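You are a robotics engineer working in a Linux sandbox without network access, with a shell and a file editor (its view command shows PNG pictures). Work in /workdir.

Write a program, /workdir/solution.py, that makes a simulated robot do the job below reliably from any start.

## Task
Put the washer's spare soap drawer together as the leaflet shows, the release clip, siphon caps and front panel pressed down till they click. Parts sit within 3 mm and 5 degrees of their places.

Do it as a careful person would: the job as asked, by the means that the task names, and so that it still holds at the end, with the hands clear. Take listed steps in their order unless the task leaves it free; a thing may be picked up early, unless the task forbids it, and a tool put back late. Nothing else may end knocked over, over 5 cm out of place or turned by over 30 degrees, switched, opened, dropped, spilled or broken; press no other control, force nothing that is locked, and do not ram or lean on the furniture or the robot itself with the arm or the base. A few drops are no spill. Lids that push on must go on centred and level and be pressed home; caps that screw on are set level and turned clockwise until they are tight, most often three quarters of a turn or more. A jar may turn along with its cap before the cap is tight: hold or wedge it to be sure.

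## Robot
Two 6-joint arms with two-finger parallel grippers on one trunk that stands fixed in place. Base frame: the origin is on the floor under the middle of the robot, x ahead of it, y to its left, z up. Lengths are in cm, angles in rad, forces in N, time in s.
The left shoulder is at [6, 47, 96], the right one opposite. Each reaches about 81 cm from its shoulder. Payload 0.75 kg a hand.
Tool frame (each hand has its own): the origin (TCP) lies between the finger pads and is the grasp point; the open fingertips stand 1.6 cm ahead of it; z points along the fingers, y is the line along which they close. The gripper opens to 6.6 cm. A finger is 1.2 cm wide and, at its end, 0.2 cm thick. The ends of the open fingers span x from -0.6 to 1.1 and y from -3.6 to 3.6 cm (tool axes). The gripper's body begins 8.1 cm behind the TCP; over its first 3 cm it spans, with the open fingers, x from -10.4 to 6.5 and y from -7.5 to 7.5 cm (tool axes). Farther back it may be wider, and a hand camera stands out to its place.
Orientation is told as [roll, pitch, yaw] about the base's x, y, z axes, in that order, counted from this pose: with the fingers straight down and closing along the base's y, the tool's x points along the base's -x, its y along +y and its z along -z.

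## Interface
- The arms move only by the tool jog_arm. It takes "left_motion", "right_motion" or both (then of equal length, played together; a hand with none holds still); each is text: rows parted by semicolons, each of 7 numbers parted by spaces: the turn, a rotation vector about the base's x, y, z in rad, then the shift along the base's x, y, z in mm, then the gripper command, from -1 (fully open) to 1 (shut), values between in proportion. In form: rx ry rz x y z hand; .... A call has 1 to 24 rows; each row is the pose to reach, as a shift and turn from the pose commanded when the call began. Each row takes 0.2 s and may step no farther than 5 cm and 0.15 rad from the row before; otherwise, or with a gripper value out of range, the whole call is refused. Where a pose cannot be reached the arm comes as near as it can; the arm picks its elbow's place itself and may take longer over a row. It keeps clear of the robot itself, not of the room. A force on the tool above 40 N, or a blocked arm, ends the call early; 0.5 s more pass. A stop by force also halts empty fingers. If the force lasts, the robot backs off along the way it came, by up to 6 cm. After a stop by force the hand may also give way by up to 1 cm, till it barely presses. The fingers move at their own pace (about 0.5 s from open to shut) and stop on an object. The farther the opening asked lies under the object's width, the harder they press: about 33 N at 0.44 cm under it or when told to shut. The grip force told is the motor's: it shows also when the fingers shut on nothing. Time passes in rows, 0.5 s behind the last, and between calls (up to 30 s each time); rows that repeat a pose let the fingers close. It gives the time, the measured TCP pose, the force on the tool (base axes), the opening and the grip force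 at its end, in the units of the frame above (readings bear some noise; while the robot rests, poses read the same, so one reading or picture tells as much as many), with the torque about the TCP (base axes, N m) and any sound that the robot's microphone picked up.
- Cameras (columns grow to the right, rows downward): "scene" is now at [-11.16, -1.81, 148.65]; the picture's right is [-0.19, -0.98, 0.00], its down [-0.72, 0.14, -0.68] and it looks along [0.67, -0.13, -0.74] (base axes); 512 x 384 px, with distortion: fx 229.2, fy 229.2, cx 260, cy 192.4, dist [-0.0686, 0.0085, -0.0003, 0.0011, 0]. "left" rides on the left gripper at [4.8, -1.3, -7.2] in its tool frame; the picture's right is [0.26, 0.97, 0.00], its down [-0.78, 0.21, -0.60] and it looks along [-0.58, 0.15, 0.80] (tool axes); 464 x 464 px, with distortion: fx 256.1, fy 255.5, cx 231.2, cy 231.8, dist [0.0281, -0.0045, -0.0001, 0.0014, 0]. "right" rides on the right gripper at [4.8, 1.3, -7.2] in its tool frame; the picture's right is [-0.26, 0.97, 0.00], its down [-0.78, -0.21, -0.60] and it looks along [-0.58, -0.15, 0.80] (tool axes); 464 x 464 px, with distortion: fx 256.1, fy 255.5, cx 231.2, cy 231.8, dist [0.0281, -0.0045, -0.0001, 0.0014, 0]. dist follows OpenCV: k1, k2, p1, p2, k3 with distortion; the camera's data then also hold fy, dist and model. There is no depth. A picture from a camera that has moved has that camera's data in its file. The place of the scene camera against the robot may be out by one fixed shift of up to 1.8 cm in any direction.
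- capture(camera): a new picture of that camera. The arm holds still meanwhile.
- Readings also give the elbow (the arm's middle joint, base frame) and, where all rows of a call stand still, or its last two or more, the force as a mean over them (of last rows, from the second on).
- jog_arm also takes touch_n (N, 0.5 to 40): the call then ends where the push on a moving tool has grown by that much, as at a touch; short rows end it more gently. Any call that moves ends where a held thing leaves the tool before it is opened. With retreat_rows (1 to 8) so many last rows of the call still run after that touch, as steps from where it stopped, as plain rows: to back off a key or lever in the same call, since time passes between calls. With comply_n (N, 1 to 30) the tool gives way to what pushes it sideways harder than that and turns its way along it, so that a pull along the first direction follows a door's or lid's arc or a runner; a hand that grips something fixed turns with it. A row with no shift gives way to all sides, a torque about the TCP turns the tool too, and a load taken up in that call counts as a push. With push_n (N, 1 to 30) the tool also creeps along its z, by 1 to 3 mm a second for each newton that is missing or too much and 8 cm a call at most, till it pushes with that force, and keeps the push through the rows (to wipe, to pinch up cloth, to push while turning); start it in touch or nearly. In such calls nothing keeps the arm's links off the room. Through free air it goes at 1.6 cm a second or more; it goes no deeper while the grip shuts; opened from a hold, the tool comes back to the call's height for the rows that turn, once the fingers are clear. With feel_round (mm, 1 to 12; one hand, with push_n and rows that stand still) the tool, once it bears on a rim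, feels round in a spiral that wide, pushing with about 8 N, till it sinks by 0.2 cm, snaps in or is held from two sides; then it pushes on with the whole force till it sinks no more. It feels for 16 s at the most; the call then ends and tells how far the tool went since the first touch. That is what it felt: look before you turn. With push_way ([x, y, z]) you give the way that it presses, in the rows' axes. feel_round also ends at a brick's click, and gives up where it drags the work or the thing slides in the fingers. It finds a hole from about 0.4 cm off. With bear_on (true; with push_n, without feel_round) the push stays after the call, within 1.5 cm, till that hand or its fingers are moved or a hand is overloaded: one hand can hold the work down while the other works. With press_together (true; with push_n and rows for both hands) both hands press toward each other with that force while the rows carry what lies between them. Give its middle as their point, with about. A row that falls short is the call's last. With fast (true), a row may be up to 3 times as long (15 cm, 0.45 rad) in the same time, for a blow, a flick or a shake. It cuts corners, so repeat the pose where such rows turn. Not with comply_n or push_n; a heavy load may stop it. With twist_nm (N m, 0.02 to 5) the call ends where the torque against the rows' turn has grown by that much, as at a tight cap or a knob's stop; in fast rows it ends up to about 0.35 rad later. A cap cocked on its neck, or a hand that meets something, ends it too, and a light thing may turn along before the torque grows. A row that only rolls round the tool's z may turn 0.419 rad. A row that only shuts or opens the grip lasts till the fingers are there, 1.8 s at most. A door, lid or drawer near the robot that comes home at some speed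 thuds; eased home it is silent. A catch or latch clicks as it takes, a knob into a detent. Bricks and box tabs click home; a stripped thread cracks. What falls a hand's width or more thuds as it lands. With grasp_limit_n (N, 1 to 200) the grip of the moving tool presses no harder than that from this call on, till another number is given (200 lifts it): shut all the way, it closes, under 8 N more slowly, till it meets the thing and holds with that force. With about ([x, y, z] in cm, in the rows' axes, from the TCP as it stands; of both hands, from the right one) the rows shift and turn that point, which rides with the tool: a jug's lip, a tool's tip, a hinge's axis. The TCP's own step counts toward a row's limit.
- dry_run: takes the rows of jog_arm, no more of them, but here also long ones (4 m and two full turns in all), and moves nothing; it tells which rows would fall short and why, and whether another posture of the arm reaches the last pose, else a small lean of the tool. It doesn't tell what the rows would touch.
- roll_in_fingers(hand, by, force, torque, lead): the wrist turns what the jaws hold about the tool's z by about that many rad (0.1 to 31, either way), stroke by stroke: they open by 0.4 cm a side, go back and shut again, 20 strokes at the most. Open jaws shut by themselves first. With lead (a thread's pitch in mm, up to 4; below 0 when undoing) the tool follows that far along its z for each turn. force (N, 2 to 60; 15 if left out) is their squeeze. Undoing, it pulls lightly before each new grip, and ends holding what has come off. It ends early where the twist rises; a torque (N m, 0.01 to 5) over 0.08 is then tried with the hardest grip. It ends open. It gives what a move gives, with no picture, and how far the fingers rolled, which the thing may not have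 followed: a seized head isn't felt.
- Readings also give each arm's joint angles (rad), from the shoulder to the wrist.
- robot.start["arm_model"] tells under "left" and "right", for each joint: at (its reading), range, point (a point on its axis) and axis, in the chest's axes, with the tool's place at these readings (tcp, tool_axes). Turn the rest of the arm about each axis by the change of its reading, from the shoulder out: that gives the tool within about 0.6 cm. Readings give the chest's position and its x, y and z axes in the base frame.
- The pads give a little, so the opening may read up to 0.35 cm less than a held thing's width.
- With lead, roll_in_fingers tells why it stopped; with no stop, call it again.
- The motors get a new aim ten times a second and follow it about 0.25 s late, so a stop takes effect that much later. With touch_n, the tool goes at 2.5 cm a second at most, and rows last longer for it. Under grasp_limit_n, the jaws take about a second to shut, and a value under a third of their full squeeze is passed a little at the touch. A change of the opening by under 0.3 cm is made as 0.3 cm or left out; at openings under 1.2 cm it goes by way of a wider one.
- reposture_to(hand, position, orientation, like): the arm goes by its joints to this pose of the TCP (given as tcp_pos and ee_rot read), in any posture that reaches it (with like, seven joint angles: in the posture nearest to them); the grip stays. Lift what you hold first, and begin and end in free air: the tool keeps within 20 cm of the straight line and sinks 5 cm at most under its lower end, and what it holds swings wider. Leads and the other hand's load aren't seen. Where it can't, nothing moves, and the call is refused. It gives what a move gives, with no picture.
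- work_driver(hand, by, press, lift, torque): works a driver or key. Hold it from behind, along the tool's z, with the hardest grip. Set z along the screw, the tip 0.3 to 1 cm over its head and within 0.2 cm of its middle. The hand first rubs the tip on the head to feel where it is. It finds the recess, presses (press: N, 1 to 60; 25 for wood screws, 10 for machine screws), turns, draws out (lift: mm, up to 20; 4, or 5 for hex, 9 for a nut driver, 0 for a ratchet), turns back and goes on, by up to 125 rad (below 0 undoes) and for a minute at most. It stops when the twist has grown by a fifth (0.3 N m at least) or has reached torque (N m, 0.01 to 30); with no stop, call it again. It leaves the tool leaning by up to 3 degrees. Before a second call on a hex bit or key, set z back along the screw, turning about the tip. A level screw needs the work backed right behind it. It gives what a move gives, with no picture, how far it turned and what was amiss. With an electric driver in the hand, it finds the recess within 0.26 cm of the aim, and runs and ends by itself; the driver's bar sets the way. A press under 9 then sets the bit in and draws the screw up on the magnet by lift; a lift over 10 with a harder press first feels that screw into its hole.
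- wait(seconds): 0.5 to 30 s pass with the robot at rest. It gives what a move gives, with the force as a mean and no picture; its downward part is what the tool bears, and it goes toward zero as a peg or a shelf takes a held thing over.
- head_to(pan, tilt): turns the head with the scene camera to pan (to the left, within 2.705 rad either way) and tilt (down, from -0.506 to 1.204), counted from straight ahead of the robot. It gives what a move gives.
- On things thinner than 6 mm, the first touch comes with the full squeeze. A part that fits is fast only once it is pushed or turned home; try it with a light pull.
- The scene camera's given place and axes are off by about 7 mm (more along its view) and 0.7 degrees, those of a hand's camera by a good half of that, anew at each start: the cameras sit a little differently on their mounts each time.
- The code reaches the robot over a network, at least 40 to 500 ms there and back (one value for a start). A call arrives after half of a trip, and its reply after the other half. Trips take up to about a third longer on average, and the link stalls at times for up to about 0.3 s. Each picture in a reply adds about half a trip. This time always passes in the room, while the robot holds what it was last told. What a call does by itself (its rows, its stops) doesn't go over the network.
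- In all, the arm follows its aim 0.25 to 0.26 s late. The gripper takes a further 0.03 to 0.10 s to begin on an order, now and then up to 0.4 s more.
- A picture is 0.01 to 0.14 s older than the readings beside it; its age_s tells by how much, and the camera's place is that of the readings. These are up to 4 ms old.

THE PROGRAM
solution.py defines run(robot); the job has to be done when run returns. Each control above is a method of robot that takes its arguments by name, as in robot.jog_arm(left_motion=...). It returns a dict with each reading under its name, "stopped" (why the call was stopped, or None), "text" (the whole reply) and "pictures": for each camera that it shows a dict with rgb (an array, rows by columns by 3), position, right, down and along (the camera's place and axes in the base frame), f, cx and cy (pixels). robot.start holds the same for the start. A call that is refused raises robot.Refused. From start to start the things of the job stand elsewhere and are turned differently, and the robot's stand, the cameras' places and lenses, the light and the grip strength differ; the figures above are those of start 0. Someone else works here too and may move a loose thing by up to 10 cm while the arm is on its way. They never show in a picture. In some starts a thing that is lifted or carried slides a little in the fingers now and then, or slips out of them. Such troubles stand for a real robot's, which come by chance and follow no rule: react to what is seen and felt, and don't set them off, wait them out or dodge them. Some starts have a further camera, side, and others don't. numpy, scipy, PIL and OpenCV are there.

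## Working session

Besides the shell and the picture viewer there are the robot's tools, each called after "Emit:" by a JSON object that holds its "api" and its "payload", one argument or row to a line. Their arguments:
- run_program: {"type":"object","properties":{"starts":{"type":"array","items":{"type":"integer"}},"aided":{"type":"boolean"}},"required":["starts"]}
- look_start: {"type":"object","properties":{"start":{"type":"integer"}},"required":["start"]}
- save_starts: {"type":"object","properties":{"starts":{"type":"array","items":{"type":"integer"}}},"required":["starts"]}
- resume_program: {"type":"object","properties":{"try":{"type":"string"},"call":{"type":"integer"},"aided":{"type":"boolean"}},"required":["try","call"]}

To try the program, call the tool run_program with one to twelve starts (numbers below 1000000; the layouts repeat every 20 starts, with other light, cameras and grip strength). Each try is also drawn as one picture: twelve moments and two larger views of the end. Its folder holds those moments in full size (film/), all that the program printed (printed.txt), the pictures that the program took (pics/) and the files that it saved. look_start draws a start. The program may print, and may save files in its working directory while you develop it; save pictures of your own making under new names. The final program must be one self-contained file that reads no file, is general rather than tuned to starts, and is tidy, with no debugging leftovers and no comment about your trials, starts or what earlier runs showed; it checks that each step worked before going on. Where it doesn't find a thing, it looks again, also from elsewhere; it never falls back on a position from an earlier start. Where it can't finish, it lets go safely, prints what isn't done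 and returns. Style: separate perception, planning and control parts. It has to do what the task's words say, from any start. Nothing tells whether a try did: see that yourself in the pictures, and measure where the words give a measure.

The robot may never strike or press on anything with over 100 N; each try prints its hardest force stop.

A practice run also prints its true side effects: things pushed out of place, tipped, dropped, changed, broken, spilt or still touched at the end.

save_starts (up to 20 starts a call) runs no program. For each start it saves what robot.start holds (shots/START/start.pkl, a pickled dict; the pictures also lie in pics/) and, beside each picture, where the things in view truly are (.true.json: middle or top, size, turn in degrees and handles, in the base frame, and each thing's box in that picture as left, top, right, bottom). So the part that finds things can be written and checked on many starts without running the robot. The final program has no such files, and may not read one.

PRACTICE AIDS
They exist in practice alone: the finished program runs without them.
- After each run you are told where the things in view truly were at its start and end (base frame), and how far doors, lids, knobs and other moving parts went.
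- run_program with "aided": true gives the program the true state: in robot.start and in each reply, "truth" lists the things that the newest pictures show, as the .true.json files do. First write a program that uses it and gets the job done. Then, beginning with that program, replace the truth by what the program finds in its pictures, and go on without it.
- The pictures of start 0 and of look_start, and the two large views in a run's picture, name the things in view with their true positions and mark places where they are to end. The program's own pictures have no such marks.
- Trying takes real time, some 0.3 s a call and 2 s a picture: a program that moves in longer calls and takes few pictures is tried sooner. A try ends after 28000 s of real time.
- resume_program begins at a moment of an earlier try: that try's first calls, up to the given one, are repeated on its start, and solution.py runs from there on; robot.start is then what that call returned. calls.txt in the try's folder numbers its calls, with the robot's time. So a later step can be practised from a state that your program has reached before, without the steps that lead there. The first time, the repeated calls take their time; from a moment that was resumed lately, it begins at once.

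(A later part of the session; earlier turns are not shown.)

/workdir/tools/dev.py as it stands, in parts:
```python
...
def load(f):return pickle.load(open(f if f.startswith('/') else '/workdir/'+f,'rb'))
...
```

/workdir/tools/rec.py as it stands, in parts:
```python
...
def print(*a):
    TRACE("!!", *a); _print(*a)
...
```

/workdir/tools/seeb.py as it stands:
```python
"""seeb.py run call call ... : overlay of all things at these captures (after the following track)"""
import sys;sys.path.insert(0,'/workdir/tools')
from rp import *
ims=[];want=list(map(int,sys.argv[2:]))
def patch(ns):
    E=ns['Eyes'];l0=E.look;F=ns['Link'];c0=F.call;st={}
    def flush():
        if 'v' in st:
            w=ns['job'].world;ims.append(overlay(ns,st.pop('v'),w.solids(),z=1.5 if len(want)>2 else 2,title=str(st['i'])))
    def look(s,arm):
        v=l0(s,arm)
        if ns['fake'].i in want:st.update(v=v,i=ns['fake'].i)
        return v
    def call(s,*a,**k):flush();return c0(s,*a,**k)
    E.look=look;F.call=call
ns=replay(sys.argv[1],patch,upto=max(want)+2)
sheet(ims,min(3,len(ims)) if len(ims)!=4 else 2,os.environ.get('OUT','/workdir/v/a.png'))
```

View /workdir/runs/026_start173/film.png

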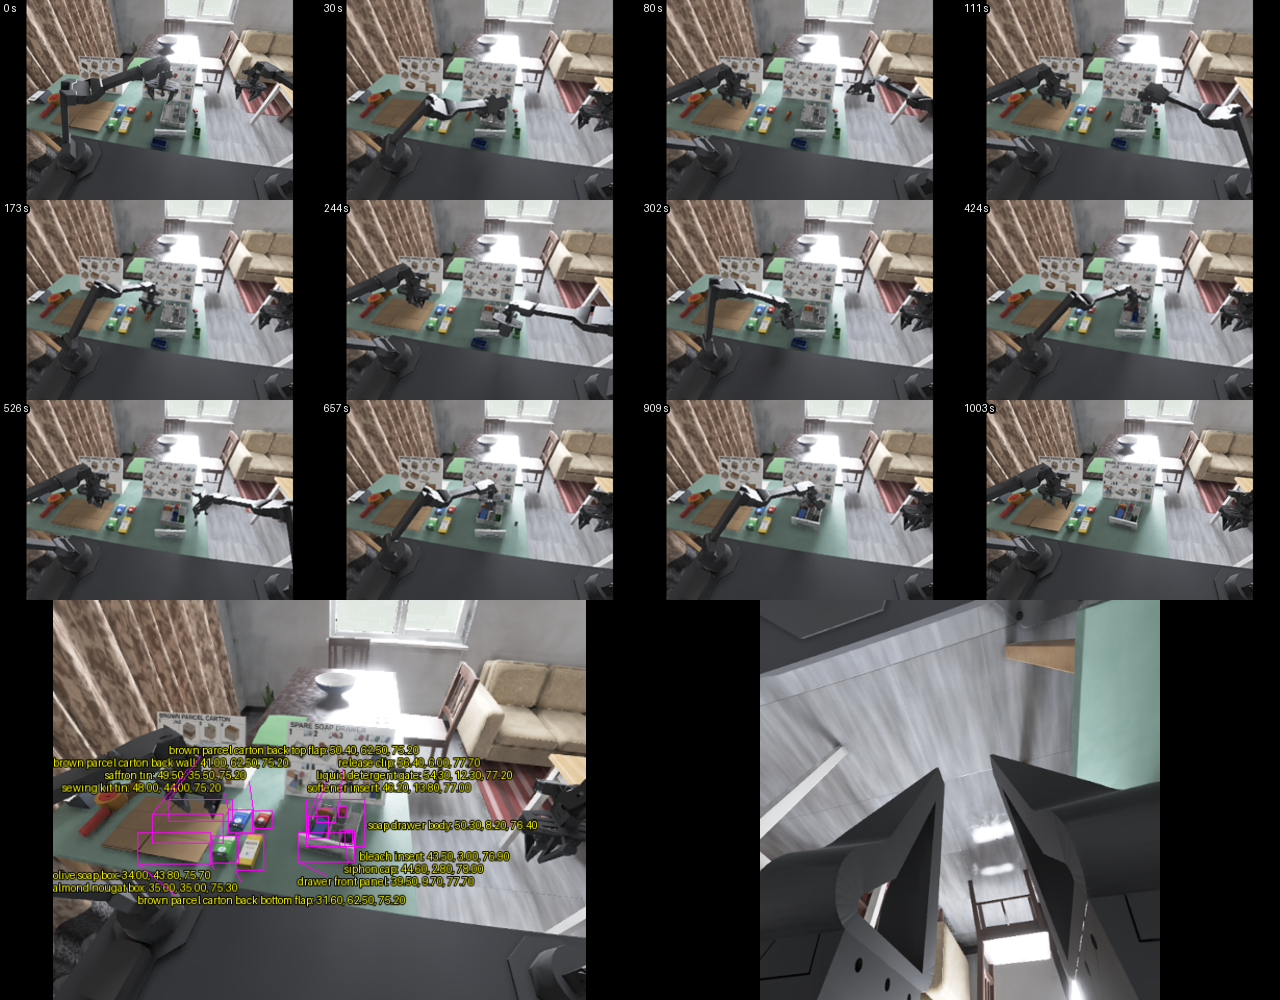

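```bash
cd /workdir && python3 - <<'E'
import pickle,numpy as np
np.set_printoptions(precision=2,suppress=True,linewidth=200)
L=pickle.load(open('runs/026_start173/rec.pkl','rb'))
for j in range(260,281):
    n,k,o=L[j]
    print(j,n,{a:(b if not isinstance(b,str) or len(b)<150 else '%d rows '%(b.count(';')+1)+b.split(';')[0]+' ...'+b.split(';')[-1]) for a,b in k.items()})
    print('    ',o.get('time_s'),o.get('right_tcp_pos'),o.get('right_ee_rot'),o.get('right_ft_force'),o.get('right_width'),o.get('right_grasp_force'),o.get('stopped'),o.get('heard'), [ (kk,o[kk]) for kk in o if 'reach' in kk])
E
cat src/j_control.py
```

```text
260 jog_arm {'right_motion': '0.00003 0.00005 0.00027 0.00350 0.06212 -2.99537 1.00000; 0.00006 0.00008 0.00044 -0.00058 0.09634 -4.99169 1.00000'}
     546.0 [47.62, 2.64, 83.24] [-0.026, -0.363, 0.77] [-0.5, -0.3, 3.0] 1.65 33.4 None None []
261 jog_arm {'right_motion': '0.00006 0.00007 0.00035 -0.33601 -0.14464 -2.99926 1.00000; 0.00010 0.00012 0.00058 -0.56884 -0.25073 -4.99649 1.00000'}
     547.3 [47.55, 2.6, 82.72] [-0.026, -0.365, 0.771] [2.1, 3.9, 1.8] 1.65 33.3 None None []
262 jog_arm {'right_motion': '0.00005 0.00006 0.00030 -0.19344 -0.04443 -2.99830 1.00000; 0.00008 0.00011 0.00050 -0.32966 -0.08203 -4.99563 1.00000'}
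     548.6 [47.47, 2.5, 82.09] [-0.028, -0.363, 0.772] [3.3, 4.2, 3.2] 1.65 33.5 None None []
263 jog_arm {'right_motion': '0.00004 0.00005 0.00021 -0.00005 0.24862 -2.99402 1.00000; 0.00007 0.00008 0.00034 -0.00591 0.40784 -4.99036 1.00000'}
     549.9 [47.43, 2.45, 81.52] [-0.028, -0.358, 0.771] [-5.4, -6.5, 2.0] 1.65 32.9 None None []
264 jog_arm {'right_motion': '0.00004 0.00004 0.00016 0.14024 0.41905 -2.98912 1.00000; 0.00006 0.00007 0.00027 0.22791 0.69168 -4.98356 1.00000'}
     551.4 [47.49, 2.53, 81.04] [-0.028, -0.361, 0.773] [-0.9, -0.6, 2.4] 1.65 32.9 None None []
265 jog_arm {'right_motion': '0.00004 0.00004 0.00018 -0.04535 0.20622 -2.55149 1.00000; 0.00007 0.00007 0.00030 -0.07981 0.33898 -4.25266 1.00000'}
     552.6 [47.5, 2.62, 80.82] [-0.028, -0.363, 0.777] [-2.2, -3.6, 2.0] 1.65 33.2 None None []
266 jog_arm {'right_motion': '0.00002 0.00002 0.00010 -0.00137 0.02133 -1.23070 1.00000; 0.00003 0.00004 0.00016 -0.00327 0.03442 -2.05111 1.00000'}
     553.9 [47.48, 2.62, 80.53] [-0.028, -0.363, 0.777] [-1.8, -2.7, 2.6] 1.65 32.7 None None []
267 jog_arm {'right_motion': '0.00098 -0.00087 -0.00005 0.69370 -0.32070 2.88791 1.00000; 0.00196 -0.00174 -0.00009 1.37787 -0.65260 5.77646 1.00000'}
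     555.2 [47.43, 2.57, 80.49] [-0.028, -0.36, 0.779] [-4.8, -6.7, 0.7] 1.65 33.0 None None []
268 capture {'camera': 'right'}
     None None None None None None None None []
269 jog_arm {'right_motion': '3 rows -0.02758 0.02392 0.00039 -4.45797 -5.14425 -17.81248 1.00000 ... -0.05514 0.04786 0.00075 -9.23556 -10.68255 -35.34476 1.00000'}
     557.4 [47.39, 2.51, 80.32] [-0.026, -0.358, 0.78] [-2.1, -2.5, 16.7] 1.65 33.4 None None []
270 jog_arm {'right_motion': '3 rows -0.01603 0.01397 -0.00048 -2.97863 -3.45827 -9.84829 1.00000 ... -0.03207 0.02793 -0.00097 -6.05795 -7.04176 -19.59176 1.00000'}
     558.9 [47.4, 2.52, 80.29] [-0.026, -0.358, 0.78] [4.1, 5.0, 27.8] 1.65 33.6 None None []
271 jog_arm {'right_motion': '3 rows -0.01604 0.01395 -0.00050 -3.17856 -3.70694 -9.63589 1.00000 ... -0.03209 0.02790 -0.00102 -6.45487 -7.53551 -19.16152 1.00000'}
     560.4 [47.43, 2.51, 80.16] [-0.026, -0.356, 0.78] [8.8, 10.0, 37.3] 1.65 33.2 None snap []
272 jog_arm {'right_motion': '0.05798 -0.04856 0.00246 11.28663 12.92005 34.53274 1.00000; 0.11575 -0.09736 0.00482 21.30480 24.21650 70.36776 1.00000'}
     562.2 [49.4, 4.91, 85.49] [-0.017, -0.481, 0.789] [-1.2, -0.4, -4.1] 1.65 33.4 None None []
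273 jog_arm {'right_motion': '0.00000 0.00000 0.00000 0.00000 0.00000 0.00000 0.24242'}
     563.8 [49.43, 4.91, 85.7] [-0.016, -0.483, 0.782] [0.0, -1.4, -4.5] 2.55 0.1 None None []
274 jog_arm {'right_motion': '7 rows 0.04335 -0.04148 0.00552 9.92150 12.37657 27.03810 0.24242 ... 0.10968 -0.10232 0.00660 19.40078 23.49399 107.54147 0.24242'}
     565.2 [51.43, 7.34, 92.96] [-0.005, -0.632, 0.785] [-5.0, -6.3, 0.3] 2.55 0.1 None None [('right hand out of reach, approached as far as the arm can', 'row 3 (row 3: the arm is stretched; short by 2.9 cm and 0.035 rad)')]
275 capture {'camera': 'right'}
     None None None None None None None None []
276 jog_arm {'right_motion': '7 rows 0.07905 -0.06344 -0.00510 10.88759 19.63360 24.36833 -1.00000 ... -0.19892 0.14107 -0.13121 -74.90859 -41.57509 -52.15013 -1.00000'}
     567.0 [51.56, 7.45, 92.76] [-0.007, -0.639, 0.787] [-2.4, -2.6, 0.0] 6.54 0.1 None None [('right hand out of reach, approached as far as the arm can', 'row 1 (row 1: the arm is stretched; short by 2.8 cm and 0.087 rad)')]
277 reposture_to {'hand': 'right', 'position': [42.169742092182915, 0.9714759050766855, 86.33497624823981], 'orientation': [-0.07647767225279228, -0.2798361349534795, 0.6744227592292755], 'like': [0.9762304236376731, 0.8177054800440337, 0.0, 0.97833104741071, -0.1740536089229862, 1.1060568596297835, 0.372003709044063]}
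     569.0 [41.91, 0.53, 83.9] [-0.087, -0.24, 0.675] [9.3, 13.7, -2.7] 6.54 0.1 None None []
278 capture {'camera': 'right'}
     None None None None None None None None []
279 jog_arm {'right_motion': '3 rows 0.00361 -0.00465 -0.00055 -0.22451 0.32662 2.02994 -1.00000 ... 0.00859 -0.00948 0.00052 -0.15797 0.74048 7.21586 -1.00000'}
     571.2 [41.9, 0.52, 84.21] [-0.087, -0.242, 0.673] [3.4, 4.6, -4.7] 6.54 0.0 None None []
280 capture {'camera': 'right'}
     None None None None None None None None []


# ======================================================================================
# Control: one arm with soft, sticky joints
# ======================================================================================

SAG = np.array([0, 22, 6, 0, 1, 0]) * 1e-3           # where joints come to rest beyond their aim,
DRAG = np.array([2, 15, 6, 4, 3, 3]) * 1e-3          # and how far they trail it
STIFFNESS = np.array([150, 280, 260, 40, 115, 20])   # N m per rad
JOINT_ENDS = np.array([3.04, 1.21, 3.09, 3.04, 2.19, 3.04])
BACK_OFF = np.array([12, -45, -25, 30, 40, 25]) * 1e-3


class Stopped(Exception):
    """A move ended early, or was refused."""


class Link:
    """The robot, its latest reply, and the clicks it has heard."""

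    def __init__(self, robot):
        self.robot, self.reply, self.clicks = robot, robot.start, 0

    def call(self, name, **arguments):
        try:
            reply = getattr(self.robot, name)(**arguments)
        except self.robot.Refused as refusal:
            raise Stopped(str(refusal)) from None
        self.clicks += any(sound in str(reply.get("heard")) for sound in ("snap", "click"))
        if "left_tcp_pos" in reply:
            self.reply = reply
        return reply


class Gauge:
    """Judges a pose of the tool by how far points that ride on it miss their places.
    play: the miss that is allowed along each of the axes."""

    def __init__(self, points, play, axes=np.eye(3)):
        self.points, self.scale = np.reshape(points, (-1, 3)), axes / play

    def misfit(self, pose, goal):
        return np.linalg.norm(carry(pose - goal, self.points) @ self.scale, axis=1).max()


class Arm:
    def __init__(self, link, side, model):
        self.link, self.side, self.model = link, side, model
        self.aim = self.angles
        self.adrift = True                  # whether the aim is only roughly known
        self.ways = np.ones(6)              # the way each joint last moved
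        self.asked_opening = WIDEST

    @property
    def angles(self):
        return joint_angles(self.side, read_pose(self.side, self.link.reply))

    @property
    def pose(self):
        return self.model.tool(self.angles)

    @property
    def opening(self):
        return self.link.reply[self.side + "_width"]

    def reach(self, pose):
        angles = self.model.angles(pose)
        if not np.isfinite(angles).all():
            raise Stopped("a pose lies out of the arm's reach")
        return angles

    def play(self, aims):
        """Sends joint aims, one for each row or more where the step is long."""
        grip = np.clip(1 - 2 * self.asked_opening / WIDEST, -1, 1)
        steps = [self.aim]
        for aim in aims:
            length, angle = gap(tool_pose(self.side, steps[-1]), tool_pose(self.side, aim))
            steps += list(np.linspace(steps[-1], aim, 2 + int(max(length / 4, angle / 0.135)))[1:])
        for first in range(1, len(steps), 24):
            origin = tool_pose(self.side, self.aim)
            poses = [tool_pose(self.side, aim) for aim in steps[first:first + 24]]
            rows = [(*turn_of(pose @ inverse(origin)), *(10 * (pose - origin)[:3, 3]), grip) for pose in poses]
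            motion = "; ".join(" ".join(f"{value:.5f}" for value in row) for row in rows)
            reply = self.link.call("jog_arm", **{self.side + "_motion": motion})
            self.aim = steps[first + len(rows) - 1]
            self.adrift |= "out of reach" in reply["text"]
            if reply["stopped"]:
                self.aim, self.adrift = self.angles, True
                raise Stopped(reply["stopped"])

    def follow(self, path, pace=2.5):
        """Goes along joint angles at up to `pace` cm a row, easing in and out, with the aim
        set off so that sag and friction cancel."""
        path = np.array(path)
        poses = [tool_pose(self.side, angles) for angles in path]
        lengths = [np.hypot(*(np.array(gap(a, b)) * (1, 20))) + 1e-6 for a, b in zip(poses, poses[1:])]
        marks = np.r_[0, np.cumsum(lengths)]
        speeds = np.minimum(1, np.arange(1, int(marks[-1] / pace) + 3) / 3)
        speeds = np.r_[np.minimum(speeds, speeds[::-1]), 0.1]
        places = np.cumsum(speeds) / speeds.sum() * marks[-1]
        rows = np.column_stack([np.interp(places, marks, joint) for joint in path.T])
        aims, turned_at = [], path[0]
        for angles in rows:
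            moved = angles - turned_at
            self.ways = np.where(np.abs(moved) > 0.003, np.sign(moved), self.ways)
            turned_at = np.where(moved * self.ways > 0, angles, turned_at)
            aims.append(angles - SAG + DRAG * self.ways)
        self.play(aims)

    def slide(self, pose, pace=1.2):
        """Goes in a straight line, as far as the arm reaches."""
        start = self.pose
        path = self.model.angles(np.array([between(start, pose, share) for share in np.linspace(0, 1, 9)]))
        path = list(itertools.takewhile(lambda angles: np.all(np.abs(angles - path[0]) < 1.5), path))
        self.follow(path + path[-1:], pace)

    def anchor(self, angles):
        """Makes the aim known again, by a move to angles that are close by."""
        aim = angles - SAG
        pose = tool_pose(self.side, aim)
        orientation = Rotation.from_matrix(pose[:3, :3] @ FINGERS_DOWN).as_euler("xyz")
        like = np.insert(aim * mirror(self.side), 2, 0)
        with contextlib.suppress(Stopped):
            self.link.call("reposture_to", hand=self.side, position=pose[:3, 3].tolist(),
                           orientation=orientation.tolist(), like=like.tolist())
            self.aim, self.adrift = aim, False

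    def settle(self, pose, gauge):
        """Brings the tool to a pose, as closely as the gauge asks. Small steps stick, so each
        try backs all joints off and eases them in again."""
        goal = self.reach(pose)
        moves = jacobian(self.model.frames(goal), carry(pose, gauge.points.mean(axis=0)))[3:5]
        signs = np.array([(a, 1, b, c, d, 1) for a, b, c, d in itertools.product(BOTH, repeat=4) if b > 0 or a > 0])
        back_off = min(signs * BACK_OFF,
                       key=lambda off: np.linalg.norm(moves @ (off * (1, 0.35, 1, 1, 1, 1))) + 10 * off[2])
        self.ways = -np.sign(back_off)
        aim = goal - SAG + DRAG * self.ways * (1, 1, 0.3, 0.7, 0.5, 0.5)
        for attempt in range(14):
            self.play([aim + share * back_off for share in (0.6, 1, 1, 0.5, 0.2, 0.07, 0, 0)])
            if gauge.misfit(self.pose, pose) < 1 + 0.1 * max(0, attempt - 5):
                break
            aim = aim - (self.angles - goal) * max(0.2, 1 / (attempt + 1.4))
        TRACE("   settle", attempt + 1, round(gauge.misfit(self.pose, pose), 1))

    def shift(self, by):
        """Moves the aim by a short way, keeping what it is set off by."""
        step = self.reach(shifted(self.pose, by)) - self.angles
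        self.play([self.aim + 0.6 * step, self.aim + step])

    def lower(self, pose, point):
        """Sinks straight to a pose in short steps, steering a point that rides on the tool.
        Ends early where the tool is held up. Returns the miss."""
        target, lag = carry(pose, point), 0.0
        for _ in range(30):
            miss = carry(self.pose, point) - target
            if miss[2] < 0.08 or lag > 0.55:
                break
            step = np.clip(miss[2], 0.12, 0.5)
            aside = 0.4 * miss[:2] * (np.linalg.norm(miss[:2]) > 0.06)
            self.shift((*-aside, -step))
            lag = max(0, lag + step - miss[2] + (carry(self.pose, point) - target)[2])
            TRACE("   ", carry(self.pose, point) - target, round(lag, 2), np.array(self.link.reply[self.side + "_ft_force"]))
        return miss

    def rise(self, height):
        self.slide(shifted(self.pose, height * Z))

    def press(self, point, forces):
        """Presses straight down at a point that rides on the tool, with each force in turn till
        something clicks, and eases off. The joints are aimed past where they stand by as much
        as they give under that force. Returns whether a click was heard."""
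        frames = self.model.frames(self.angles)
        give = -jacobian(frames, carry(frames[-1], point))[5] / 100 / STIFFNESS
        rest, clicks = self.angles - SAG + DRAG * (0, 1, 0, 0, 0, 0), self.link.clicks
        with contextlib.suppress(Stopped):
            for force in forces:
                aim = np.minimum(rest + force * give, JOINT_ENDS)
                self.play([(self.aim + aim) / 2, aim, aim])
                TRACE("  press", force, carry(self.pose, point) - carry(frames[-1] @ self.model.wrist, point), np.array(self.link.reply[self.side + "_ft_force"]), aim[1].round(3))
                if self.link.clicks > clicks:
                    break
        self.relax()
        return self.link.clicks > clicks

    def relax(self):
        """Aims at where the arm stands, so that it bears on nothing."""
        aim = self.angles - SAG + DRAG * (0, 0.3, 0, 0, 0, 0)
        self.play([(self.aim + aim) / 2, aim])

    def set_opening(self, opening):
        self.asked_opening = opening
        self.play([self.aim])
```

```bash
cd /workdir && OMP_NUM_THREADS=1 python3 tools/seeb.py 026_start173 259 268 275 278 2>&1 | tail -3
```

```text
replay: End('end at 280')
```

```bash
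cd /workdir && python3 - <<'E'
import pickle,numpy as np
L=pickle.load(open('runs/026_start173/rec.pkl','rb'))
for j in range(270,274):
    n,k,o=L[j]
    print(j,n,k); print([kk for kk in o]); print(o['text'][:1500].split('truth')[0]); print('---')
E
sed -n 268,278p runs/026_start173/calls.txt | cut -c1-250
```

```text
270 jog_arm {'right_motion': '-0.01603 0.01397 -0.00048 -2.97863 -3.45827 -9.84829 1.00000; -0.03207 0.02793 -0.00097 -6.05795 -7.04176 -19.59176 1.00000; -0.03207 0.02793 -0.00097 -6.05795 -7.04176 -19.59176 1.00000'}
['stopped', 'text', 'time_s', 'left_tcp_pos', 'left_ee_rot', 'left_ft_force', 'left_ft_torque', 'left_width', 'left_grasp_force', 'left_joint angles', 'left_elbow', 'right_tcp_pos', 'right_ee_rot', 'right_ft_force', 'right_ft_torque', 'right_width', 'right_grasp_force', 'right_joint angles', 'right_elbow', "right joints allow a turn about the tool's z of", 'chest position', 'chest axes', 'head pan, tilt', 'truth', 'pictures']
time_s: 558.9
left_tcp_pos: [25.62, 38.27, 103.45]
left_ee_rot: [-0.009, -0.026, 0.003]
left_ft_force: [-0.1, -0.1, -0.2]
left_ft_torque: [-0.01, 0.0, -0.03]
left_width: 1.28
left_grasp_force: 0.0
left_joint angles: [0.422, -0.496, 0.0, 2.126, -0.003, 1.484, 0.426]
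left_elbow: [-2.21, 50.69, 125.2]
right_tcp_pos: [47.4, 2.52, 80.29]
right_ee_rot: [-0.026, -0.358, 0.78]
right_ft_force: [4.1, 5.0, 27.8]
right_ft_torque: [-0.14, 0.26, -0.04]
right_width: 1.65
right_grasp_force: 33.6
right_joint angles: [0.895, 1.019, 0.0, 0.812, -0.082, 0.962, 0.154]
right_elbow: [23.89, -24.6, 106.69]
right joints allow a turn about the tool's z of: [2.793, -3.142]
chest position: [-0.03, 0.0, 96.02]
chest axes: [[1.0, 0.0, 0.0004], [0.0, 1.0, 0.0], [-0.0004, 0.0, 1.0]]
head pan, tilt: [0.171, 0.771]
---
271 jog_arm {'right_motion': '-0.01604 0.01395 -0.00050 -3.17856 -3.70694 -9.63589 1.00000; -0.03209 0.02790 -0.00102 -6.45487 -7.53551 -19.16152 1.00000; -0.03209 0.02790 -0.00102 -6.45487 -7.53551 -19.16152 1.00000'}
['stopped', 'text', 'time_s', 'left_tcp_pos', 'left_ee_rot', 'left_ft_force', 'left_ft_torque', 'left_width', 'left_grasp_force', 'left_joint angles', 'left_elbow', 'right_tcp_pos', 'right_ee_rot', 'right_ft_force', 'right_ft_torque', 'right_width', 'right_grasp_force', 'right_joint angles', 'right_elbow', "right joints allow a turn about the tool's z of", 'chest position', 'chest axes', 'head pan, tilt', 'heard', 'truth', 'pictures']
time_s: 560.4
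left_tcp_pos: [25.62, 38.27, 103.45]
left_ee_rot: [-0.009, -0.026, 0.003]
left_ft_force: [-0.2, -0.5, 0.2]
left_ft_torque: [-0.01, 0.02, -0.02]
left_width: 1.28
left_grasp_force: 0.0
left_joint angles: [0.422, -0.496, 0.0, 2.126, -0.003, 1.484, 0.426]
left_elbow: [-2.21, 50.69, 125.2]
right_tcp_pos: [47.43, 2.51, 80.16]
right_ee_rot: [-0.026, -0.356, 0.78]
right_ft_force: [8.8, 10.0, 37.3]
right_ft_torque: [-0.24, 0.25, -0.07]
right_width: 1.65
right_grasp_force: 33.2
right_joint angles: [0.894, 1.021, 0.0, 0.808, -0.08, 0.963, 0.152]
right_elbow: [24.0, -24.61, 106.59]
right joints allow a turn about the tool's z of: [2.793, -3.142]
chest position: [-0.05, 0.0, 96.02]
chest axes: [[1.0, 0.0, 0.0005], [0.0, 1.0, 0.0], [-0.0005, 0.0, 1.0]]
head pan, tilt: [0.171, 0.771]
heard: snap
---
272 jog_arm {'right_motion': '0.05798 -0.04856 0.00246 11.28663 12.92005 34.53274 1.00000; 0.11575 -0.09736 0.00482 21.30480 24.21650 70.36776 1.00000'}
['stopped', 'text', 'time_s', 'left_tcp_pos', 'left_ee_rot', 'left_ft_force', 'left_ft_torque', 'left_width', 'left_grasp_force', 'left_joint angles', 'left_elbow', 'right_tcp_pos', 'right_ee_rot', 'right_ft_force', 'right_ft_torque', 'right_width', 'right_grasp_force', 'right_joint angles', 'right_elbow', "right joints allow a turn about the tool's z of", 'chest position', 'chest axes', 'head pan, tilt', 'truth', 'pictures']
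time_s: 562.2
left_tcp_pos: [25.62, 38.27, 103.45]
left_ee_rot: [-0.009, -0.026, 0.003]
left_ft_force: [-0.4, -0.6, 1.1]
left_ft_torque: [0.03, 0.0, -0.01]
left_width: 1.28
left_grasp_force: 0.1
left_joint angles: [0.422, -0.496, 0.0, 2.126, -0.003, 1.484, 0.426]
left_elbow: [-2.21, 50.69, 125.2]
right_tcp_pos: [49.4, 4.91, 85.49]
right_ee_rot: [-0.017, -0.481, 0.789]
right_ft_force: [-1.2, -0.4, -4.1]
right_ft_torque: [0.09, -0.15, 0.01]
right_width: 1.65
right_grasp_force: 33.4
right_joint angles: [0.894, 1.019, 0.0, 0.667, -0.08, 0.979, 0.138]
right_elbow: [24.0, -24.61, 106.59]
right joints allow a turn about the tool's z of: [2.793, -3.142]
chest position: [0.0, 0.0, 96.02]
chest axes: [[1.0, 0.0, 0.0], [0.0, 1.0, 0.0], [0.0, 0.0, 1.0]]
head pan, tilt: [0.171, 0.771]
---
273 jog_arm {'right_motion': '0.00000 0.00000 0.00000 0.00000 0.00000 0.00000 0.24242'}
['stopped', 'text', 'time_s', 'left_tcp_pos', 'left_ee_rot', 'left_ft_force', 'left_mean force', 'left_ft_torque', 'left_width', 'left_grasp_force', 'left_joint angles', 'left_elbow', 'right_tcp_pos', 'right_ee_rot', 'right_ft_force', 'right_mean force', 'right_ft_torque', 'right_width', 'right_grasp_force', 'right_joint angles', 'right_elbow', "right joints allow a turn about the tool's z of", 'chest position', 'chest axes', 'head pan, tilt', 'truth', 'pictures']
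time_s: 563.8
left_tcp_pos: [25.62, 38.27, 103.45]
left_ee_rot: [-0.009, -0.026, 0.003]
left_ft_force: [1.1, 0.2, 0.1]
left_mean force: [0.19, -0.2, -0.11]
left_ft_torque: [0.01, 0.04, 0.01]
left_width: 1.28
left_grasp_force: 0.1
left_joint angles: [0.422, -0.496, 0.0, 2.126, -0.003, 1.484, 0.426]
left_elbow: [-2.21, 50.69, 125.2]
right_tcp_pos: [49.43, 4.91, 85.7]
right_ee_rot: [-0.016, -0.483, 0.782]
right_ft_force: [0.0, -1.4, -4.5]
right_mean force: [-1.35, -1.35, -4.33]
right_ft_torque: [0.23, -0.12, 0.02]
right_width: 2.55
right_grasp_force: 0.1
right_joint angles: [0.894, 1.019, 0.0, 0.661, -0.08, 0.984, 0.143]
right_elbow: [24.0, -24.71, 106.69]
right joints allow a turn about the tool's z of: [2.793, -3.142]
chest position: [0.0, 0.0, 96.02]
chest axes: [[1.0, 0.0, 0.0], [0.0, 1.0, 0.0], [0.0, 0.0, 1.0]]
head pan, tilt: [0.171, 0.771]
---
268 555.5 s capture
269 557.4 s jog_arm
270 558.9 s jog_arm
271 560.4 s jog_arm
272 562.2 s jog_arm
273 563.8 s jog_arm
274 565.2 s jog_arm
275 565.6 s capture
276 567.0 s jog_arm
277 569.0 s reposture_to
278 569.4 s capture
```

```bash
cd /workdir && python3 - <<'E'
import pickle,numpy as np,glob,re
np.set_printoptions(precision=2,suppress=True,linewidth=200)
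# all presses: force magnitudes at snap and movement in the relax after
rows=[]
for d in sorted(glob.glob('runs/02[2-6]_start*')):
    try:L=pickle.load(open(d+'/rec.pkl','rb'))
    except Exception as e: continue
    for j,(n,k,o) in enumerate(L):
        if n!='jog_arm' or not isinstance(o,dict):continue
        side='left' if 'left_motion' in k else 'right'
        f=np.array(o[side+'_ft_force'])
        if np.linalg.norm(f)>33 or (o['stopped'] and 'force' in o['stopped']):
            o2=next(x[2] for x in L[j+1:] if x[0]!='capture')
            print(d[5:],j,f,round(np.linalg.norm(f),1),o.get('heard'),(o['stopped'] or '')[:90],'next dz',round(o2[side+'_tcp_pos'][2]-o[side+'_tcp_pos'][2],2), (o2['stopped'] or '')[:50])
E
```

```text
022_start66 141 [-4.1  1.4 33.5] 33.8 snap  next dz 0.0 
022_start77 266 [ 0.1  0.6 35.4] 35.4 snap  next dz 0.09 
022_start95 231 [ 5.1 -3.5 35.4] 35.9 snap  next dz 0.07 
023_start104 197 [ 6.7  9.3 35.7] 37.5 snap  next dz 0.07 
023_start116 260 [ 7.   9.1 37.7] 39.4 snap  next dz 0.06 
024_start129 208 [ 5.5 -5.  33.1] 33.9 snap  next dz 0.0 
025_start146 127 [ 6. -3. 35.] 35.6 snap  next dz 0.02 
025_start156 255 [-1.4 -2.2 33.5] 33.6 snap  next dz 0.04 
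026_start161 149 [ 7.2 -3.2 36.2] 37.0 snap  next dz -0.02 
026_start168 421 [-2.4  2.9 37.5] 37.7 None  next dz 0.03 stopped in row 3 (left hand): the force on the too
026_start168 422 [-1.1  2.1  0.1] 2.4 None stopped in row 3 (left hand): the force on the tool passed its limit at 43 N (the readings next dz 0.05 
026_start173 271 [ 8.8 10.  37.3] 39.6 snap  next dz 5.33 
026_start179 274 [ 9.1 -8.9 33.3] 35.6 snap  next dz 0.05 
```

```bash
cd /workdir && cat src/g_find.py src/d_view.py
```

```text
# ======================================================================================
# Perception: searching for the body
# ======================================================================================

AREA = np.array([(16.0, 72.0), (-46.0, 56.0)])      # the part of the table that is searched


def area_grid(cell, height):
    x, y = np.meshgrid(*(np.arange(low, high, cell) + cell / 2 for low, high in AREA), indexing="ij")
    return np.dstack([x, y, np.full_like(x, height)])


def from_above(view, image, grid, mode=cv2.INTER_LINEAR):
    """An image of the view laid out on a grid of points, and which of them the view shows."""
    near = carry(inverse(view.pose), grid.reshape(-1, 3))
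    pixels = view.pixels(near)
    shown = view.shows(pixels) & (near[:, 2] > 1)
    return view.sample(image, pixels.reshape(*grid.shape[:2], 2), mode), shown.reshape(grid.shape[:2])


def edge_directions(view, height, cell):
    """The edges in a level plane, as vectors at twice the angle of their normals."""
    fine = area_grid(cell / 4, height)
    picture, shown = from_above(view, np.log(cv2.GaussianBlur(view.rgb.mean(axis=2), (0, 0), 0.7) + 12), fine)
    slope = (cv2.Scharr(picture, -1, 0, 1) + 1j * cv2.Scharr(picture, -1, 1, 0)) / 32
    field = slope ** 2 / (np.abs(slope) ** 2 + 0.04 ** 2) * shown
    field = cv2.GaussianBlur(np.dstack([field.real, field.imag]).astype(np.float32), (0, 0), 2.5)
    return field[2::4, 2::4]


def peaks(scores, apart, count):
    """Indices of the highest scores that lie more than `apart` cells from each other."""
    scores, found = scores.copy(), []
    for _ in range(count):
        found.append(np.unravel_index(np.argmax(scores), scores.shape))
        scores[tuple(slice(max(0, at - apart), at + apart + 1) for at in found[-1])] = -np.inf
    return found


def body_guesses(view, table, count=5):
    """Poses at which the tops of the body's walls would lie on edges of the picture."""
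    cell, half, yaws = 0.4, 36, np.radians(range(0, 360, 4))
    points, tangents = BODY.shape.points, BODY.shape.tangents
    scores = 0
    for height in (3.58, 4.8):
        field = edge_directions(view, table + height, cell)
        tops = np.abs(points[:, 2] - height) < 0.03
        layers = []
        for yaw in yaws:
            cells = np.round(carry(turn(Z * yaw), points[tops])[:, :2] / cell).astype(int) + half
            angles = 2 * (heading(tangents[tops].T) + yaw + QUARTER)
            pattern = np.zeros((2 * half + 1, 2 * half + 1, 2), np.float32)
            np.add.at(pattern, tuple(cells.T), np.c_[np.cos(angles), np.sin(angles)])
            layers.append(sum(cv2.filter2D(field[..., k], -1, pattern[..., k], borderType=cv2.BORDER_CONSTANT)
                              for k in (0, 1)))
        scores = scores + np.array(layers)
    grid = area_grid(cell, table)
    return [turn(Z * yaws[yaw], grid[row, column]) for yaw, row, column in peaks(scores, 3, count)]


def fit_body(view, guesses, riders, others):
    """The best fit of the body, free in all six ways, from any of the guesses."""
    def fit_from(pose, reaches):
        return fit_shape([view], BODY.shape, pose, [0.06] * 3 + [1.5] * 3, None, others, reaches, riders)

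    best = max((fit_from(guess, (12, 8, 4, 2)) for guess in guesses), key=lambda fit: fit.count * fit.share)
    return fit_from(best.pose, (4, 2, 2))


# ======================================================================================
# Perception: searching for the parts, by colour first and then by edges
# ======================================================================================

COLOURS = ("table", "pale", "orange", "red", "blue", "green", "yellow")
HUES = unit(np.array([(0.5, -0.55), (0.85, 0), (-0.4, 0.55), (-0.6, -0.6), (0.15, -0.9)]))
PALE = np.array([-0.04, 0.02])
VOXEL, LAYERS, BORDER = 0.4, 22, 30
SURE, CERTAIN = 0.5, 0.62      # merits of a fit: believed where the part is expected, and believed anywhere


def chroma(view):
    """Each pixel's red and blue against its green, whatever the brightness."""
    logs = np.log(cv2.GaussianBlur(view.rgb, (0, 0), 1) + 6)
    return logs[..., ::2] - logs[..., 1:2]


def outline_mask(view, shape, pose, grow=0):
    near = carry(inverse(view.pose) @ pose, shape.points[::2])
    mask = np.zeros((view.height, view.width), np.uint8)
    if (near[:, 2] > 1).any():
        cv2.fillConvexPoly(mask, cv2.convexHull(np.round(view.pixels(near[near[:, 2] > 1])).astype(np.int32)), 1)
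    return cv2.dilate(mask, np.ones((2 * grow + 1,) * 2, np.uint8)) > 0


def measure_palette(views, body):
    """How one camera shows the white of the body, and the bare table round it."""
    white, table = [], []
    surround = Shape([(-16, 16, -16, 16, -0.1, 0)], step=2)
    for view in views:
        on_body, colours = outline_mask(view, BODY.shape, body), chroma(view)
        white.append(colours[on_body & ~view.blocked])
        table.append(colours[outline_mask(view, surround, body) & ~on_body & ~view.blocked])
    return [np.median(np.concatenate(pile), axis=0) for pile in (white, table)]


def classify(view, palette):
    """The number in COLOURS of each pixel; past the last where glare leaves no colour."""
    white, table = palette
    colours = chroma(view) - white
    level = cv2.GaussianBlur(view.rgb.mean(axis=2), (0, 0), 1)
    towards = table - white - PALE
    unfaded = colours / np.interp(level, (130, 235), (1, 0.3))[..., None]
    bare = (unfaded - PALE) @ towards > towards @ towards / 2
    labels = np.where(np.linalg.norm(colours, axis=2) > 0.38, 2 + np.argmax(colours @ HUES.T, axis=2), ~bare)
    return np.where((level > 238) & ~bare, len(COLOURS), labels).astype(np.uint8)


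def colour_volume(views, table, known):
    """For each colour and each voxel above the table, the share of the views in which it has
    that colour. What the known things account for is left out."""
    floor = area_grid(VOXEL, table)
    grid = np.concatenate([floor + layer * VOXEL * Z for layer in range(LAYERS)])
    votes = np.zeros((len(COLOURS) + 1, *grid.shape[:2]), np.float32)
    for view in views:
        labels = view.labels.copy()
        for thing in known:
            own = (view.labels == COLOURS.index(thing.kind.colour)) | (view.labels < 2)
            labels[outline_mask(view, thing.kind.shape, thing.pose, 1) & own] = len(COLOURS)
        labels, shown = from_above(view, labels, grid, cv2.INTER_NEAREST)
        votes += (labels == np.arange(len(votes))[:, None, None]) & shown
    return (votes[:-1] / (votes[:-1].sum(axis=0) + 0.4)).reshape(len(COLOURS), LAYERS, *floor.shape[:2])


class Ground:
    """The table's top, the foot of the leaflet behind the kit, and the clutter: coloured things
    other than the known ones, which are taken to be no taller than the body."""

    def __init__(self, volume, table, known):
        self.grid, self.tallest = area_grid(VOXEL, table), table + BODY.shape.span[2, 1]
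        distances = [footprint_distance(thing.kind.shape, thing.pose, self.grid[..., :2]) for thing in known]
        covered = np.min(distances, axis=0) < 1.2
        bare = ndimage.binary_opening(volume[0, 0] > 0.3, np.ones((4, 4))) | covered
        farthest = np.max(np.where(bare, self.grid[..., 0], 0), axis=0)
        self.leaflet = np.percentile(farthest[np.abs(self.grid[0, :, 1] - known[0].middle[1]) < 15], 20)
        top = np.zeros(bare.shape, np.uint8)
        cv2.fillConvexPoly(top, cv2.convexHull(cv2.findNonZero(bare.astype(np.uint8))), 1)
        self.top = (top > 0) & (self.grid[..., 0] < self.leaflet)
        patches, _ = ndimage.label(ndimage.binary_opening(self.top & ~bare, np.ones((4, 4))))
        vivid = ndimage.binary_opening(volume[2:, 0].sum(axis=0) > 0.5, np.ones((3, 3)))
        self._set_clutter(ndimage.binary_dilation(np.isin(patches, patches[vivid & (patches > 0)])))
        self.to_edge = VOXEL * ndimage.distance_transform_edt(np.pad(self.top, 1))[1:-1, 1:-1]

    def _set_clutter(self, clutter):
        self.clutter = clutter
        self.to_clutter = VOXEL * ndimage.distance_transform_edt(np.pad(~clutter, 1))[1:-1, 1:-1]

    def explain(self, shape, pose):
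        """Strikes out the clutter that turns out to be a part of the kit."""
        under = footprint_distance(shape, pose, self.grid[..., :2]) < 1.2
        patches, _ = ndimage.label(self.clutter)
        small = [patch for patch in np.unique(patches[under]) if np.mean(under[patches == patch]) > 0.3]
        self._set_clutter(self.clutter & ~under & ~np.isin(patches, small))

    def _cells(self, points):
        cells = np.round((points[..., :2] - self.grid[0, 0, :2]) / VOXEL).astype(int)
        return tuple(np.moveaxis(np.clip(cells, 0, np.array(self.top.shape) - 1), -1, 0))

    def clearance(self, points):
        return np.hypot(self.to_clutter[self._cells(points)], np.maximum(points[:, 2] - self.tallest, 0)).min()

    def room(self, points):
        cells = self._cells(points)
        return np.minimum(self.to_clutter[cells], self.to_edge[cells])


def colour_guesses(kind, volume, ground, count):
    """Resting poses at which the part is filled with its colour and has others round it."""
    shape, (rows, columns) = kind.shape, ground.top.shape
    own = volume[COLOURS.index(kind.colour)]
    own, others = (np.pad(part, ((0, 0), (BORDER, BORDER), (BORDER, BORDER)))
                   for part in (own, volume.sum(axis=0) - own))
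    inside = np.clip(shape.points, shape.span[:, 0] + 0.25, shape.span[:, 1] - 0.25)
    around = box_skin(shape.span + (-0.8, 0.8), 1.0)

    def mean_at(shares, points):
        cells = np.round(points[points[:, 2] > 0] / VOXEL).astype(int) + (BORDER, BORDER, 0)
        cells = cells[np.linspace(0, len(cells) - 1, 70).astype(int)]
        return sum(shares[min(z, LAYERS - 1), x:x + rows, y:y + columns] for x, y, z in cells) / len(cells)

    found = []
    for rest in kind.rests:
        yaws = np.radians(range(0, 360, 5 if np.ptp(shape.span) > 15 else 12))
        poses = [turn(Z * yaw) @ rest for yaw in (yaws[:1] if kind.stands_round(rest) else yaws)]
        scores = np.array([mean_at(own, carry(pose, inside)) * mean_at(others, carry(pose, around)) for pose in poses])
        scores *= ground.top & ~(ground.clutter & (kind.colour == "pale"))
        found += [(scores[at], shifted(poses[at[0]], ground.grid[at[1:]])) for at in peaks(scores, 4, count)]
    return sorted(found, key=lambda guess: -guess[0])[:count]


def evidence(fit):
    """Edge points that were found, less a fine for those that were not; upright is likelier."""
    return fit.count * (1 - 0.25 / max(fit.share, 0.01) + 0.15 * fit.pose[2, 2])


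def fit_on_table(views, kind, pose, others, reaches=(6, 3, 2)):
    about = frame(carry(pose, kind.shape.middle))
    return fit_shape(views, kind.shape, pose, [0.003, 0.003, 0.15, 0.5, 0.5, 0.03], about, others, reaches)


def colour_match(view, kind, pose, others):
    """From 0 to 1: how well a part's outline is filled with its colour, and has others round it."""
    free = ~np.any([view.blocked] + [outline_mask(view, *other, 2) for other in others], axis=0)
    inside, wider = (outline_mask(view, kind.shape, pose, grow) for grow in (0, 7))
    own = view.labels == COLOURS.index(kind.colour)
    filled, spilt = ((own[zone & free].sum() + 20 * guess) / ((zone & free).sum() + 20)
                     for zone, guess in ((inside, 0.5), (wider & ~inside, 0)))
    return filled * (1 - spilt)


def merit(views, kind, fit, others):
    """How sure a fit is, by edges and by colour."""
    return fit.share + 0.3 * np.mean([colour_match(view, kind, fit.pose, others) for view in views])


def best_views(views, kind, pose, others, count):
    """The views that show most of a part."""
    def shown(view):
        points = seen_edges(view, kind.shape, pose, others)[0]
        return len(points) / np.linalg.norm(view.pose[:3, 3] - pose[:3, 3])
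    return sorted(views, key=shown)[-count:]


def fit_look_alikes(views, kind, pose, others, margin=0.0):
    """The best fit among the poses in which the part takes up about the same room. Another
    than the given one has to be better by the margin."""
    first = fit_on_table(views, kind, pose, others)
    fits = [fit_on_table(views, kind, alike, others, (3, 2)) for alike in kind.look_alikes(first.pose)]
    return max([first] + fits, key=lambda fit: evidence(fit) + margin * first.count * (fit is first))


def find_part(kind, views, volume, ground, others, least):
    """The best fit of a part anywhere on the table, or None if its merit is under `least`."""
    guesses = colour_guesses(kind, volume, ground, 14)
    tries = [(score, fit_on_table(best_views(views, kind, pose, others, 4), kind, pose, others))
             for score, pose in guesses if score > max(0.15, 0.5 * guesses[0][0])]
    if not tries:
        return None
    pose = max(tries, key=lambda entry: entry[0] + 2 * entry[1].share)[1].pose
    views = best_views(views, kind, pose, others, 6)
    fit = fit_look_alikes(views, kind, pose, others)
    TRACE("  found", kind.colour, round(fit.share, 2), round(merit(views[-3:], kind, fit, others), 2), carry(fit.pose, kind.shape.middle))
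    return fit if merit(views[-3:], kind, fit, others) > least else None
# ======================================================================================
# Perception: pictures, and fitting shapes to their edges
# ======================================================================================

class View:
    """One picture. `pose` is the best knowledge of the camera's place in the base frame."""

    def __init__(self, picture):
        self.rgb = picture["rgb"].astype(np.float32)
        self.height, self.width = self.rgb.shape[:2]
        self.focal = np.array([picture["f"], picture.get("fy", picture["f"])])
        self.centre = np.array([picture["cx"], picture["cy"]])
        self.lens = np.array(picture.get("dist", np.zeros(5)), float)
        axes = np.array([picture["right"], picture["down"], picture["along"]]).T
        self.pose = frame(picture["position"], Rotation.from_matrix(axes).as_matrix())
        self.blocked = np.zeros((self.height, self.width), bool)
        smooth = cv2.GaussianBlur(self.rgb, (0, 0), 0.6)
        level = cv2.GaussianBlur(self.rgb.mean(axis=2), (0, 0), 8)[..., None]
        self.slopes = [cv2.Scharr(smooth, -1, *order) / 32 / (0.35 * np.sqrt(level + 10))
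                       for order in ((1, 0), (0, 1))]

    def pixels(self, points):
        """Pixels of points that are given in the camera's frame."""
        flat = np.clip(points[:, :2] / np.maximum(points[:, 2:], 0.1), -1.8, 1.8)
        k1, k2, p1, p2, k3 = self.lens
        x, y = flat.T
        r2 = x * x + y * y
        skew = np.c_[2 * p1 * x * y + p2 * (r2 + 2 * x * x), p1 * (r2 + 2 * y * y) + 2 * p2 * x * y]
        return (flat * (1 + r2 * (k1 + r2 * (k2 + r2 * k3)))[:, None] + skew) * self.focal + self.centre

    def rays(self, pixels):
        """Directions, in the camera's frame, in which pixels look."""
        matrix = np.array([[self.focal[0], 0, self.centre[0]], [0, self.focal[1], self.centre[1]], [0, 0, 1]])
        flat = cv2.undistortPoints(np.array(pixels, float).reshape(-1, 1, 2), matrix, self.lens)[:, 0]
        return np.c_[flat, np.ones(len(flat))]

    def shows(self, pixels, margin=3):
        inside = np.all((pixels > margin) & (pixels < np.array([self.width, self.height]) - 1 - margin), axis=1)
        cells = np.round(pixels * inside[:, None]).astype(int)
        return inside & ~self.blocked[cells[:, 1], cells[:, 0]]

    def sample(self, image, pixels, mode=cv2.INTER_LINEAR):
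        return cv2.remap(image, pixels.astype(np.float32), None, mode, borderMode=cv2.BORDER_REPLICATE)

    def edge_peaks(self, pixels, normals, signs, reach, keep=4):
        """The strongest edges across each pixel, as offsets and as weights from 0 to 1.
        Where a sign is given, only edges that get paler that way count."""
        steps = np.arange(-reach - 1, reach + 2)
        along = np.c_[-normals[:, 1], normals[:, 0]]
        grid = pixels[:, None] + steps[:, None] * normals[:, None]
        gx, gy = (sum(self.sample(slope, grid + side * along[:, None], cv2.INTER_CUBIC) for side in (-1.3, 0, 1.3)) / 3
                  for slope in self.slopes)
        across = gx * normals[:, :1, None] + gy * normals[:, 1:, None]
        askew = np.linalg.norm(gx * along[:, :1, None] + gy * along[:, 1:, None], axis=2)
        signed = across @ (1.0, 0.35, 0.35) * signs[:, None]
        strength = np.where(signs[:, None] == 0, np.linalg.norm(across, axis=2), signed)
        before, here, after = strength[:, :-2], strength[:, 1:-1], strength[:, 2:]
        offsets = steps[1:-1] + 0.5 * (before - after) / np.minimum(before + after - 2 * here, -1e-6)
        clean = np.where((here > before) & (here >= after), np.maximum(here - askew[:, 1:-1], 0), 0)
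        best = np.argsort(-clean, axis=1)[:, :keep]
        clean = np.take_along_axis(clean, best, 1)
        return np.where(clean > 0, np.take_along_axis(offsets, best, 1), 0), clean ** 2 / (clean ** 2 + 1.5 ** 2)


def seen_edges(view, shape, pose, others=()):
    """The edge points of a shape that a view shows: their places in the base frame, their
    pixels, normals in the picture, signs, and each pixel's move along its normal per cm."""
    to_camera = inverse(view.pose) @ pose
    eye = inverse(to_camera)[:3, 3]
    points, tangents, pale = shape.edges(eye)
    near = carry(to_camera, points)
    pixels = view.pixels(near)
    keep = np.flatnonzero((near[:, 2] > 1) & view.shows(pixels))
    keep = keep[~shape.hides(points[keep], eye)]
    for other, other_pose in others:
        to_other = inverse(other_pose) @ pose
        keep = keep[~other.hides(carry(to_other, points[keep]), carry(to_other, eye), slack=-0.08)]
    near, pixels = near[keep], pixels[keep]
    moves = np.stack([view.pixels(near + 0.01 * axis) - pixels for axis in np.eye(3)], axis=2) / 0.01
    along = np.einsum("nij,nj->ni", moves, tangents[keep] @ to_camera[:3, :3].T)
    normals = unit(np.c_[-along[:, 1], along[:, 0]])
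    rates = np.einsum("ni,nij->nj", normals, moves) @ view.pose[:3, :3].T
    signs = np.sign(np.einsum("nj,nj->n", rates, pale[keep] @ pose[:3, :3].T))
    return carry(pose, points[keep]), pixels, normals, signs, rates


class Fit:
    """A fitted pose, how many of its edge points are in sight, and how many lie on an edge.
    worth: how much of the picture's edges each point stands for."""

    def __init__(self, pose, on_edge=np.zeros(0), rates=np.zeros((0, 3)), worth=np.zeros(0)):
        self.pose, self.shown, self.count = pose, len(on_edge), on_edge.sum()
        self.share = self.count / max(self.shown, 1)
        self.on_edge, self.rates, self.worth = on_edge, rates, worth

    def support(self, way=None):
        """How much of the picture's edges bears the fit out; given a way, of those that would tell a shift along it."""
        telling = 1 if way is None else 0.05 + (unit(self.rates) @ way) ** 2
        return (self.worth * telling) @ (self.on_edge - 0.2)

    def weakest_share(self):
        """The share among the points that would tell a shift, along the level way where it is least."""
        ways = np.radians(range(0, 180, 15))
        telling = (unit(self.rates[:, :2]) @ (np.cos(ways), np.sin(ways))) ** 4
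        return np.min((self.on_edge @ telling + 3) / (telling.sum(axis=0) + 6))


def fit_shape(views, shape, start, leeway, about=None, others=(), reaches=(8, 4, 2, 2), riders=()):
    """Moves a shape from its start pose onto the edges in the views. leeway: how far it is
    expected to turn about and shift along the axes of the frame `about` (its own, if none);
    others: shapes that may hide it; riders: shapes that move with it, posed in its frame."""
    about = start if about is None else about
    prior = np.diag(1 / np.square(leeway))
    change, result = np.zeros(6), Fit(start)
    for reach in reaches:
        rows, offsets, weights, worth = [], [], [], []
        group = [(shape, result.pose)] + [(rider, result.pose @ offset) for rider, offset in riders]
        for view, member in itertools.product(views, group):
            hiding = [fellow for fellow in group if fellow is not member] + list(others)
            points, pixels, normals, signs, rates = seen_edges(view, *member, hiding)
            if len(points):
                local = rates @ about[:3, :3]
                rows.append(np.c_[np.cross(carry(inverse(about), points) - change[3:], local), local])
                for pile, new in zip((offsets, weights), view.edge_peaks(pixels, normals, signs, reach)):
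                    pile.append(new)
                _, cell, crowd = np.unique(np.round(pixels / 4) @ (1, 1000), return_inverse=True, return_counts=True)
                worth.append(1 / crowd[cell])
        if sum(map(len, rows)) < 8:
            return Fit(start)
        rows, offsets, weights = map(np.concatenate, (rows, offsets, weights))
        step = np.zeros(6)
        for width in np.geomspace(0.6 * reach, max(0.6, 0.2 * reach), 8):
            match = weights * np.exp(-0.5 * ((offsets - (rows @ step)[:, None]) / width) ** 2)
            match /= (match.sum(axis=1, keepdims=True) + 0.25) * (2 * width) ** 2
            step = np.linalg.solve(rows.T * match.sum(axis=1) @ rows + prior,
                                   rows.T @ (match * offsets).sum(axis=1) - prior @ change)
        change = np.r_[turn_of(turn(step[:3]) @ turn(change[:3])), change[3:] + step[3:]]
        on_edge = (weights * np.exp(-0.5 * ((offsets - (rows @ step)[:, None]) / 0.8) ** 2)).max(axis=1)
        pose = about @ turn(change[:3], change[3:]) @ inverse(about) @ start
        result = Fit(pose, on_edge, rows[:, 3:], np.concatenate(worth))
    return result
```

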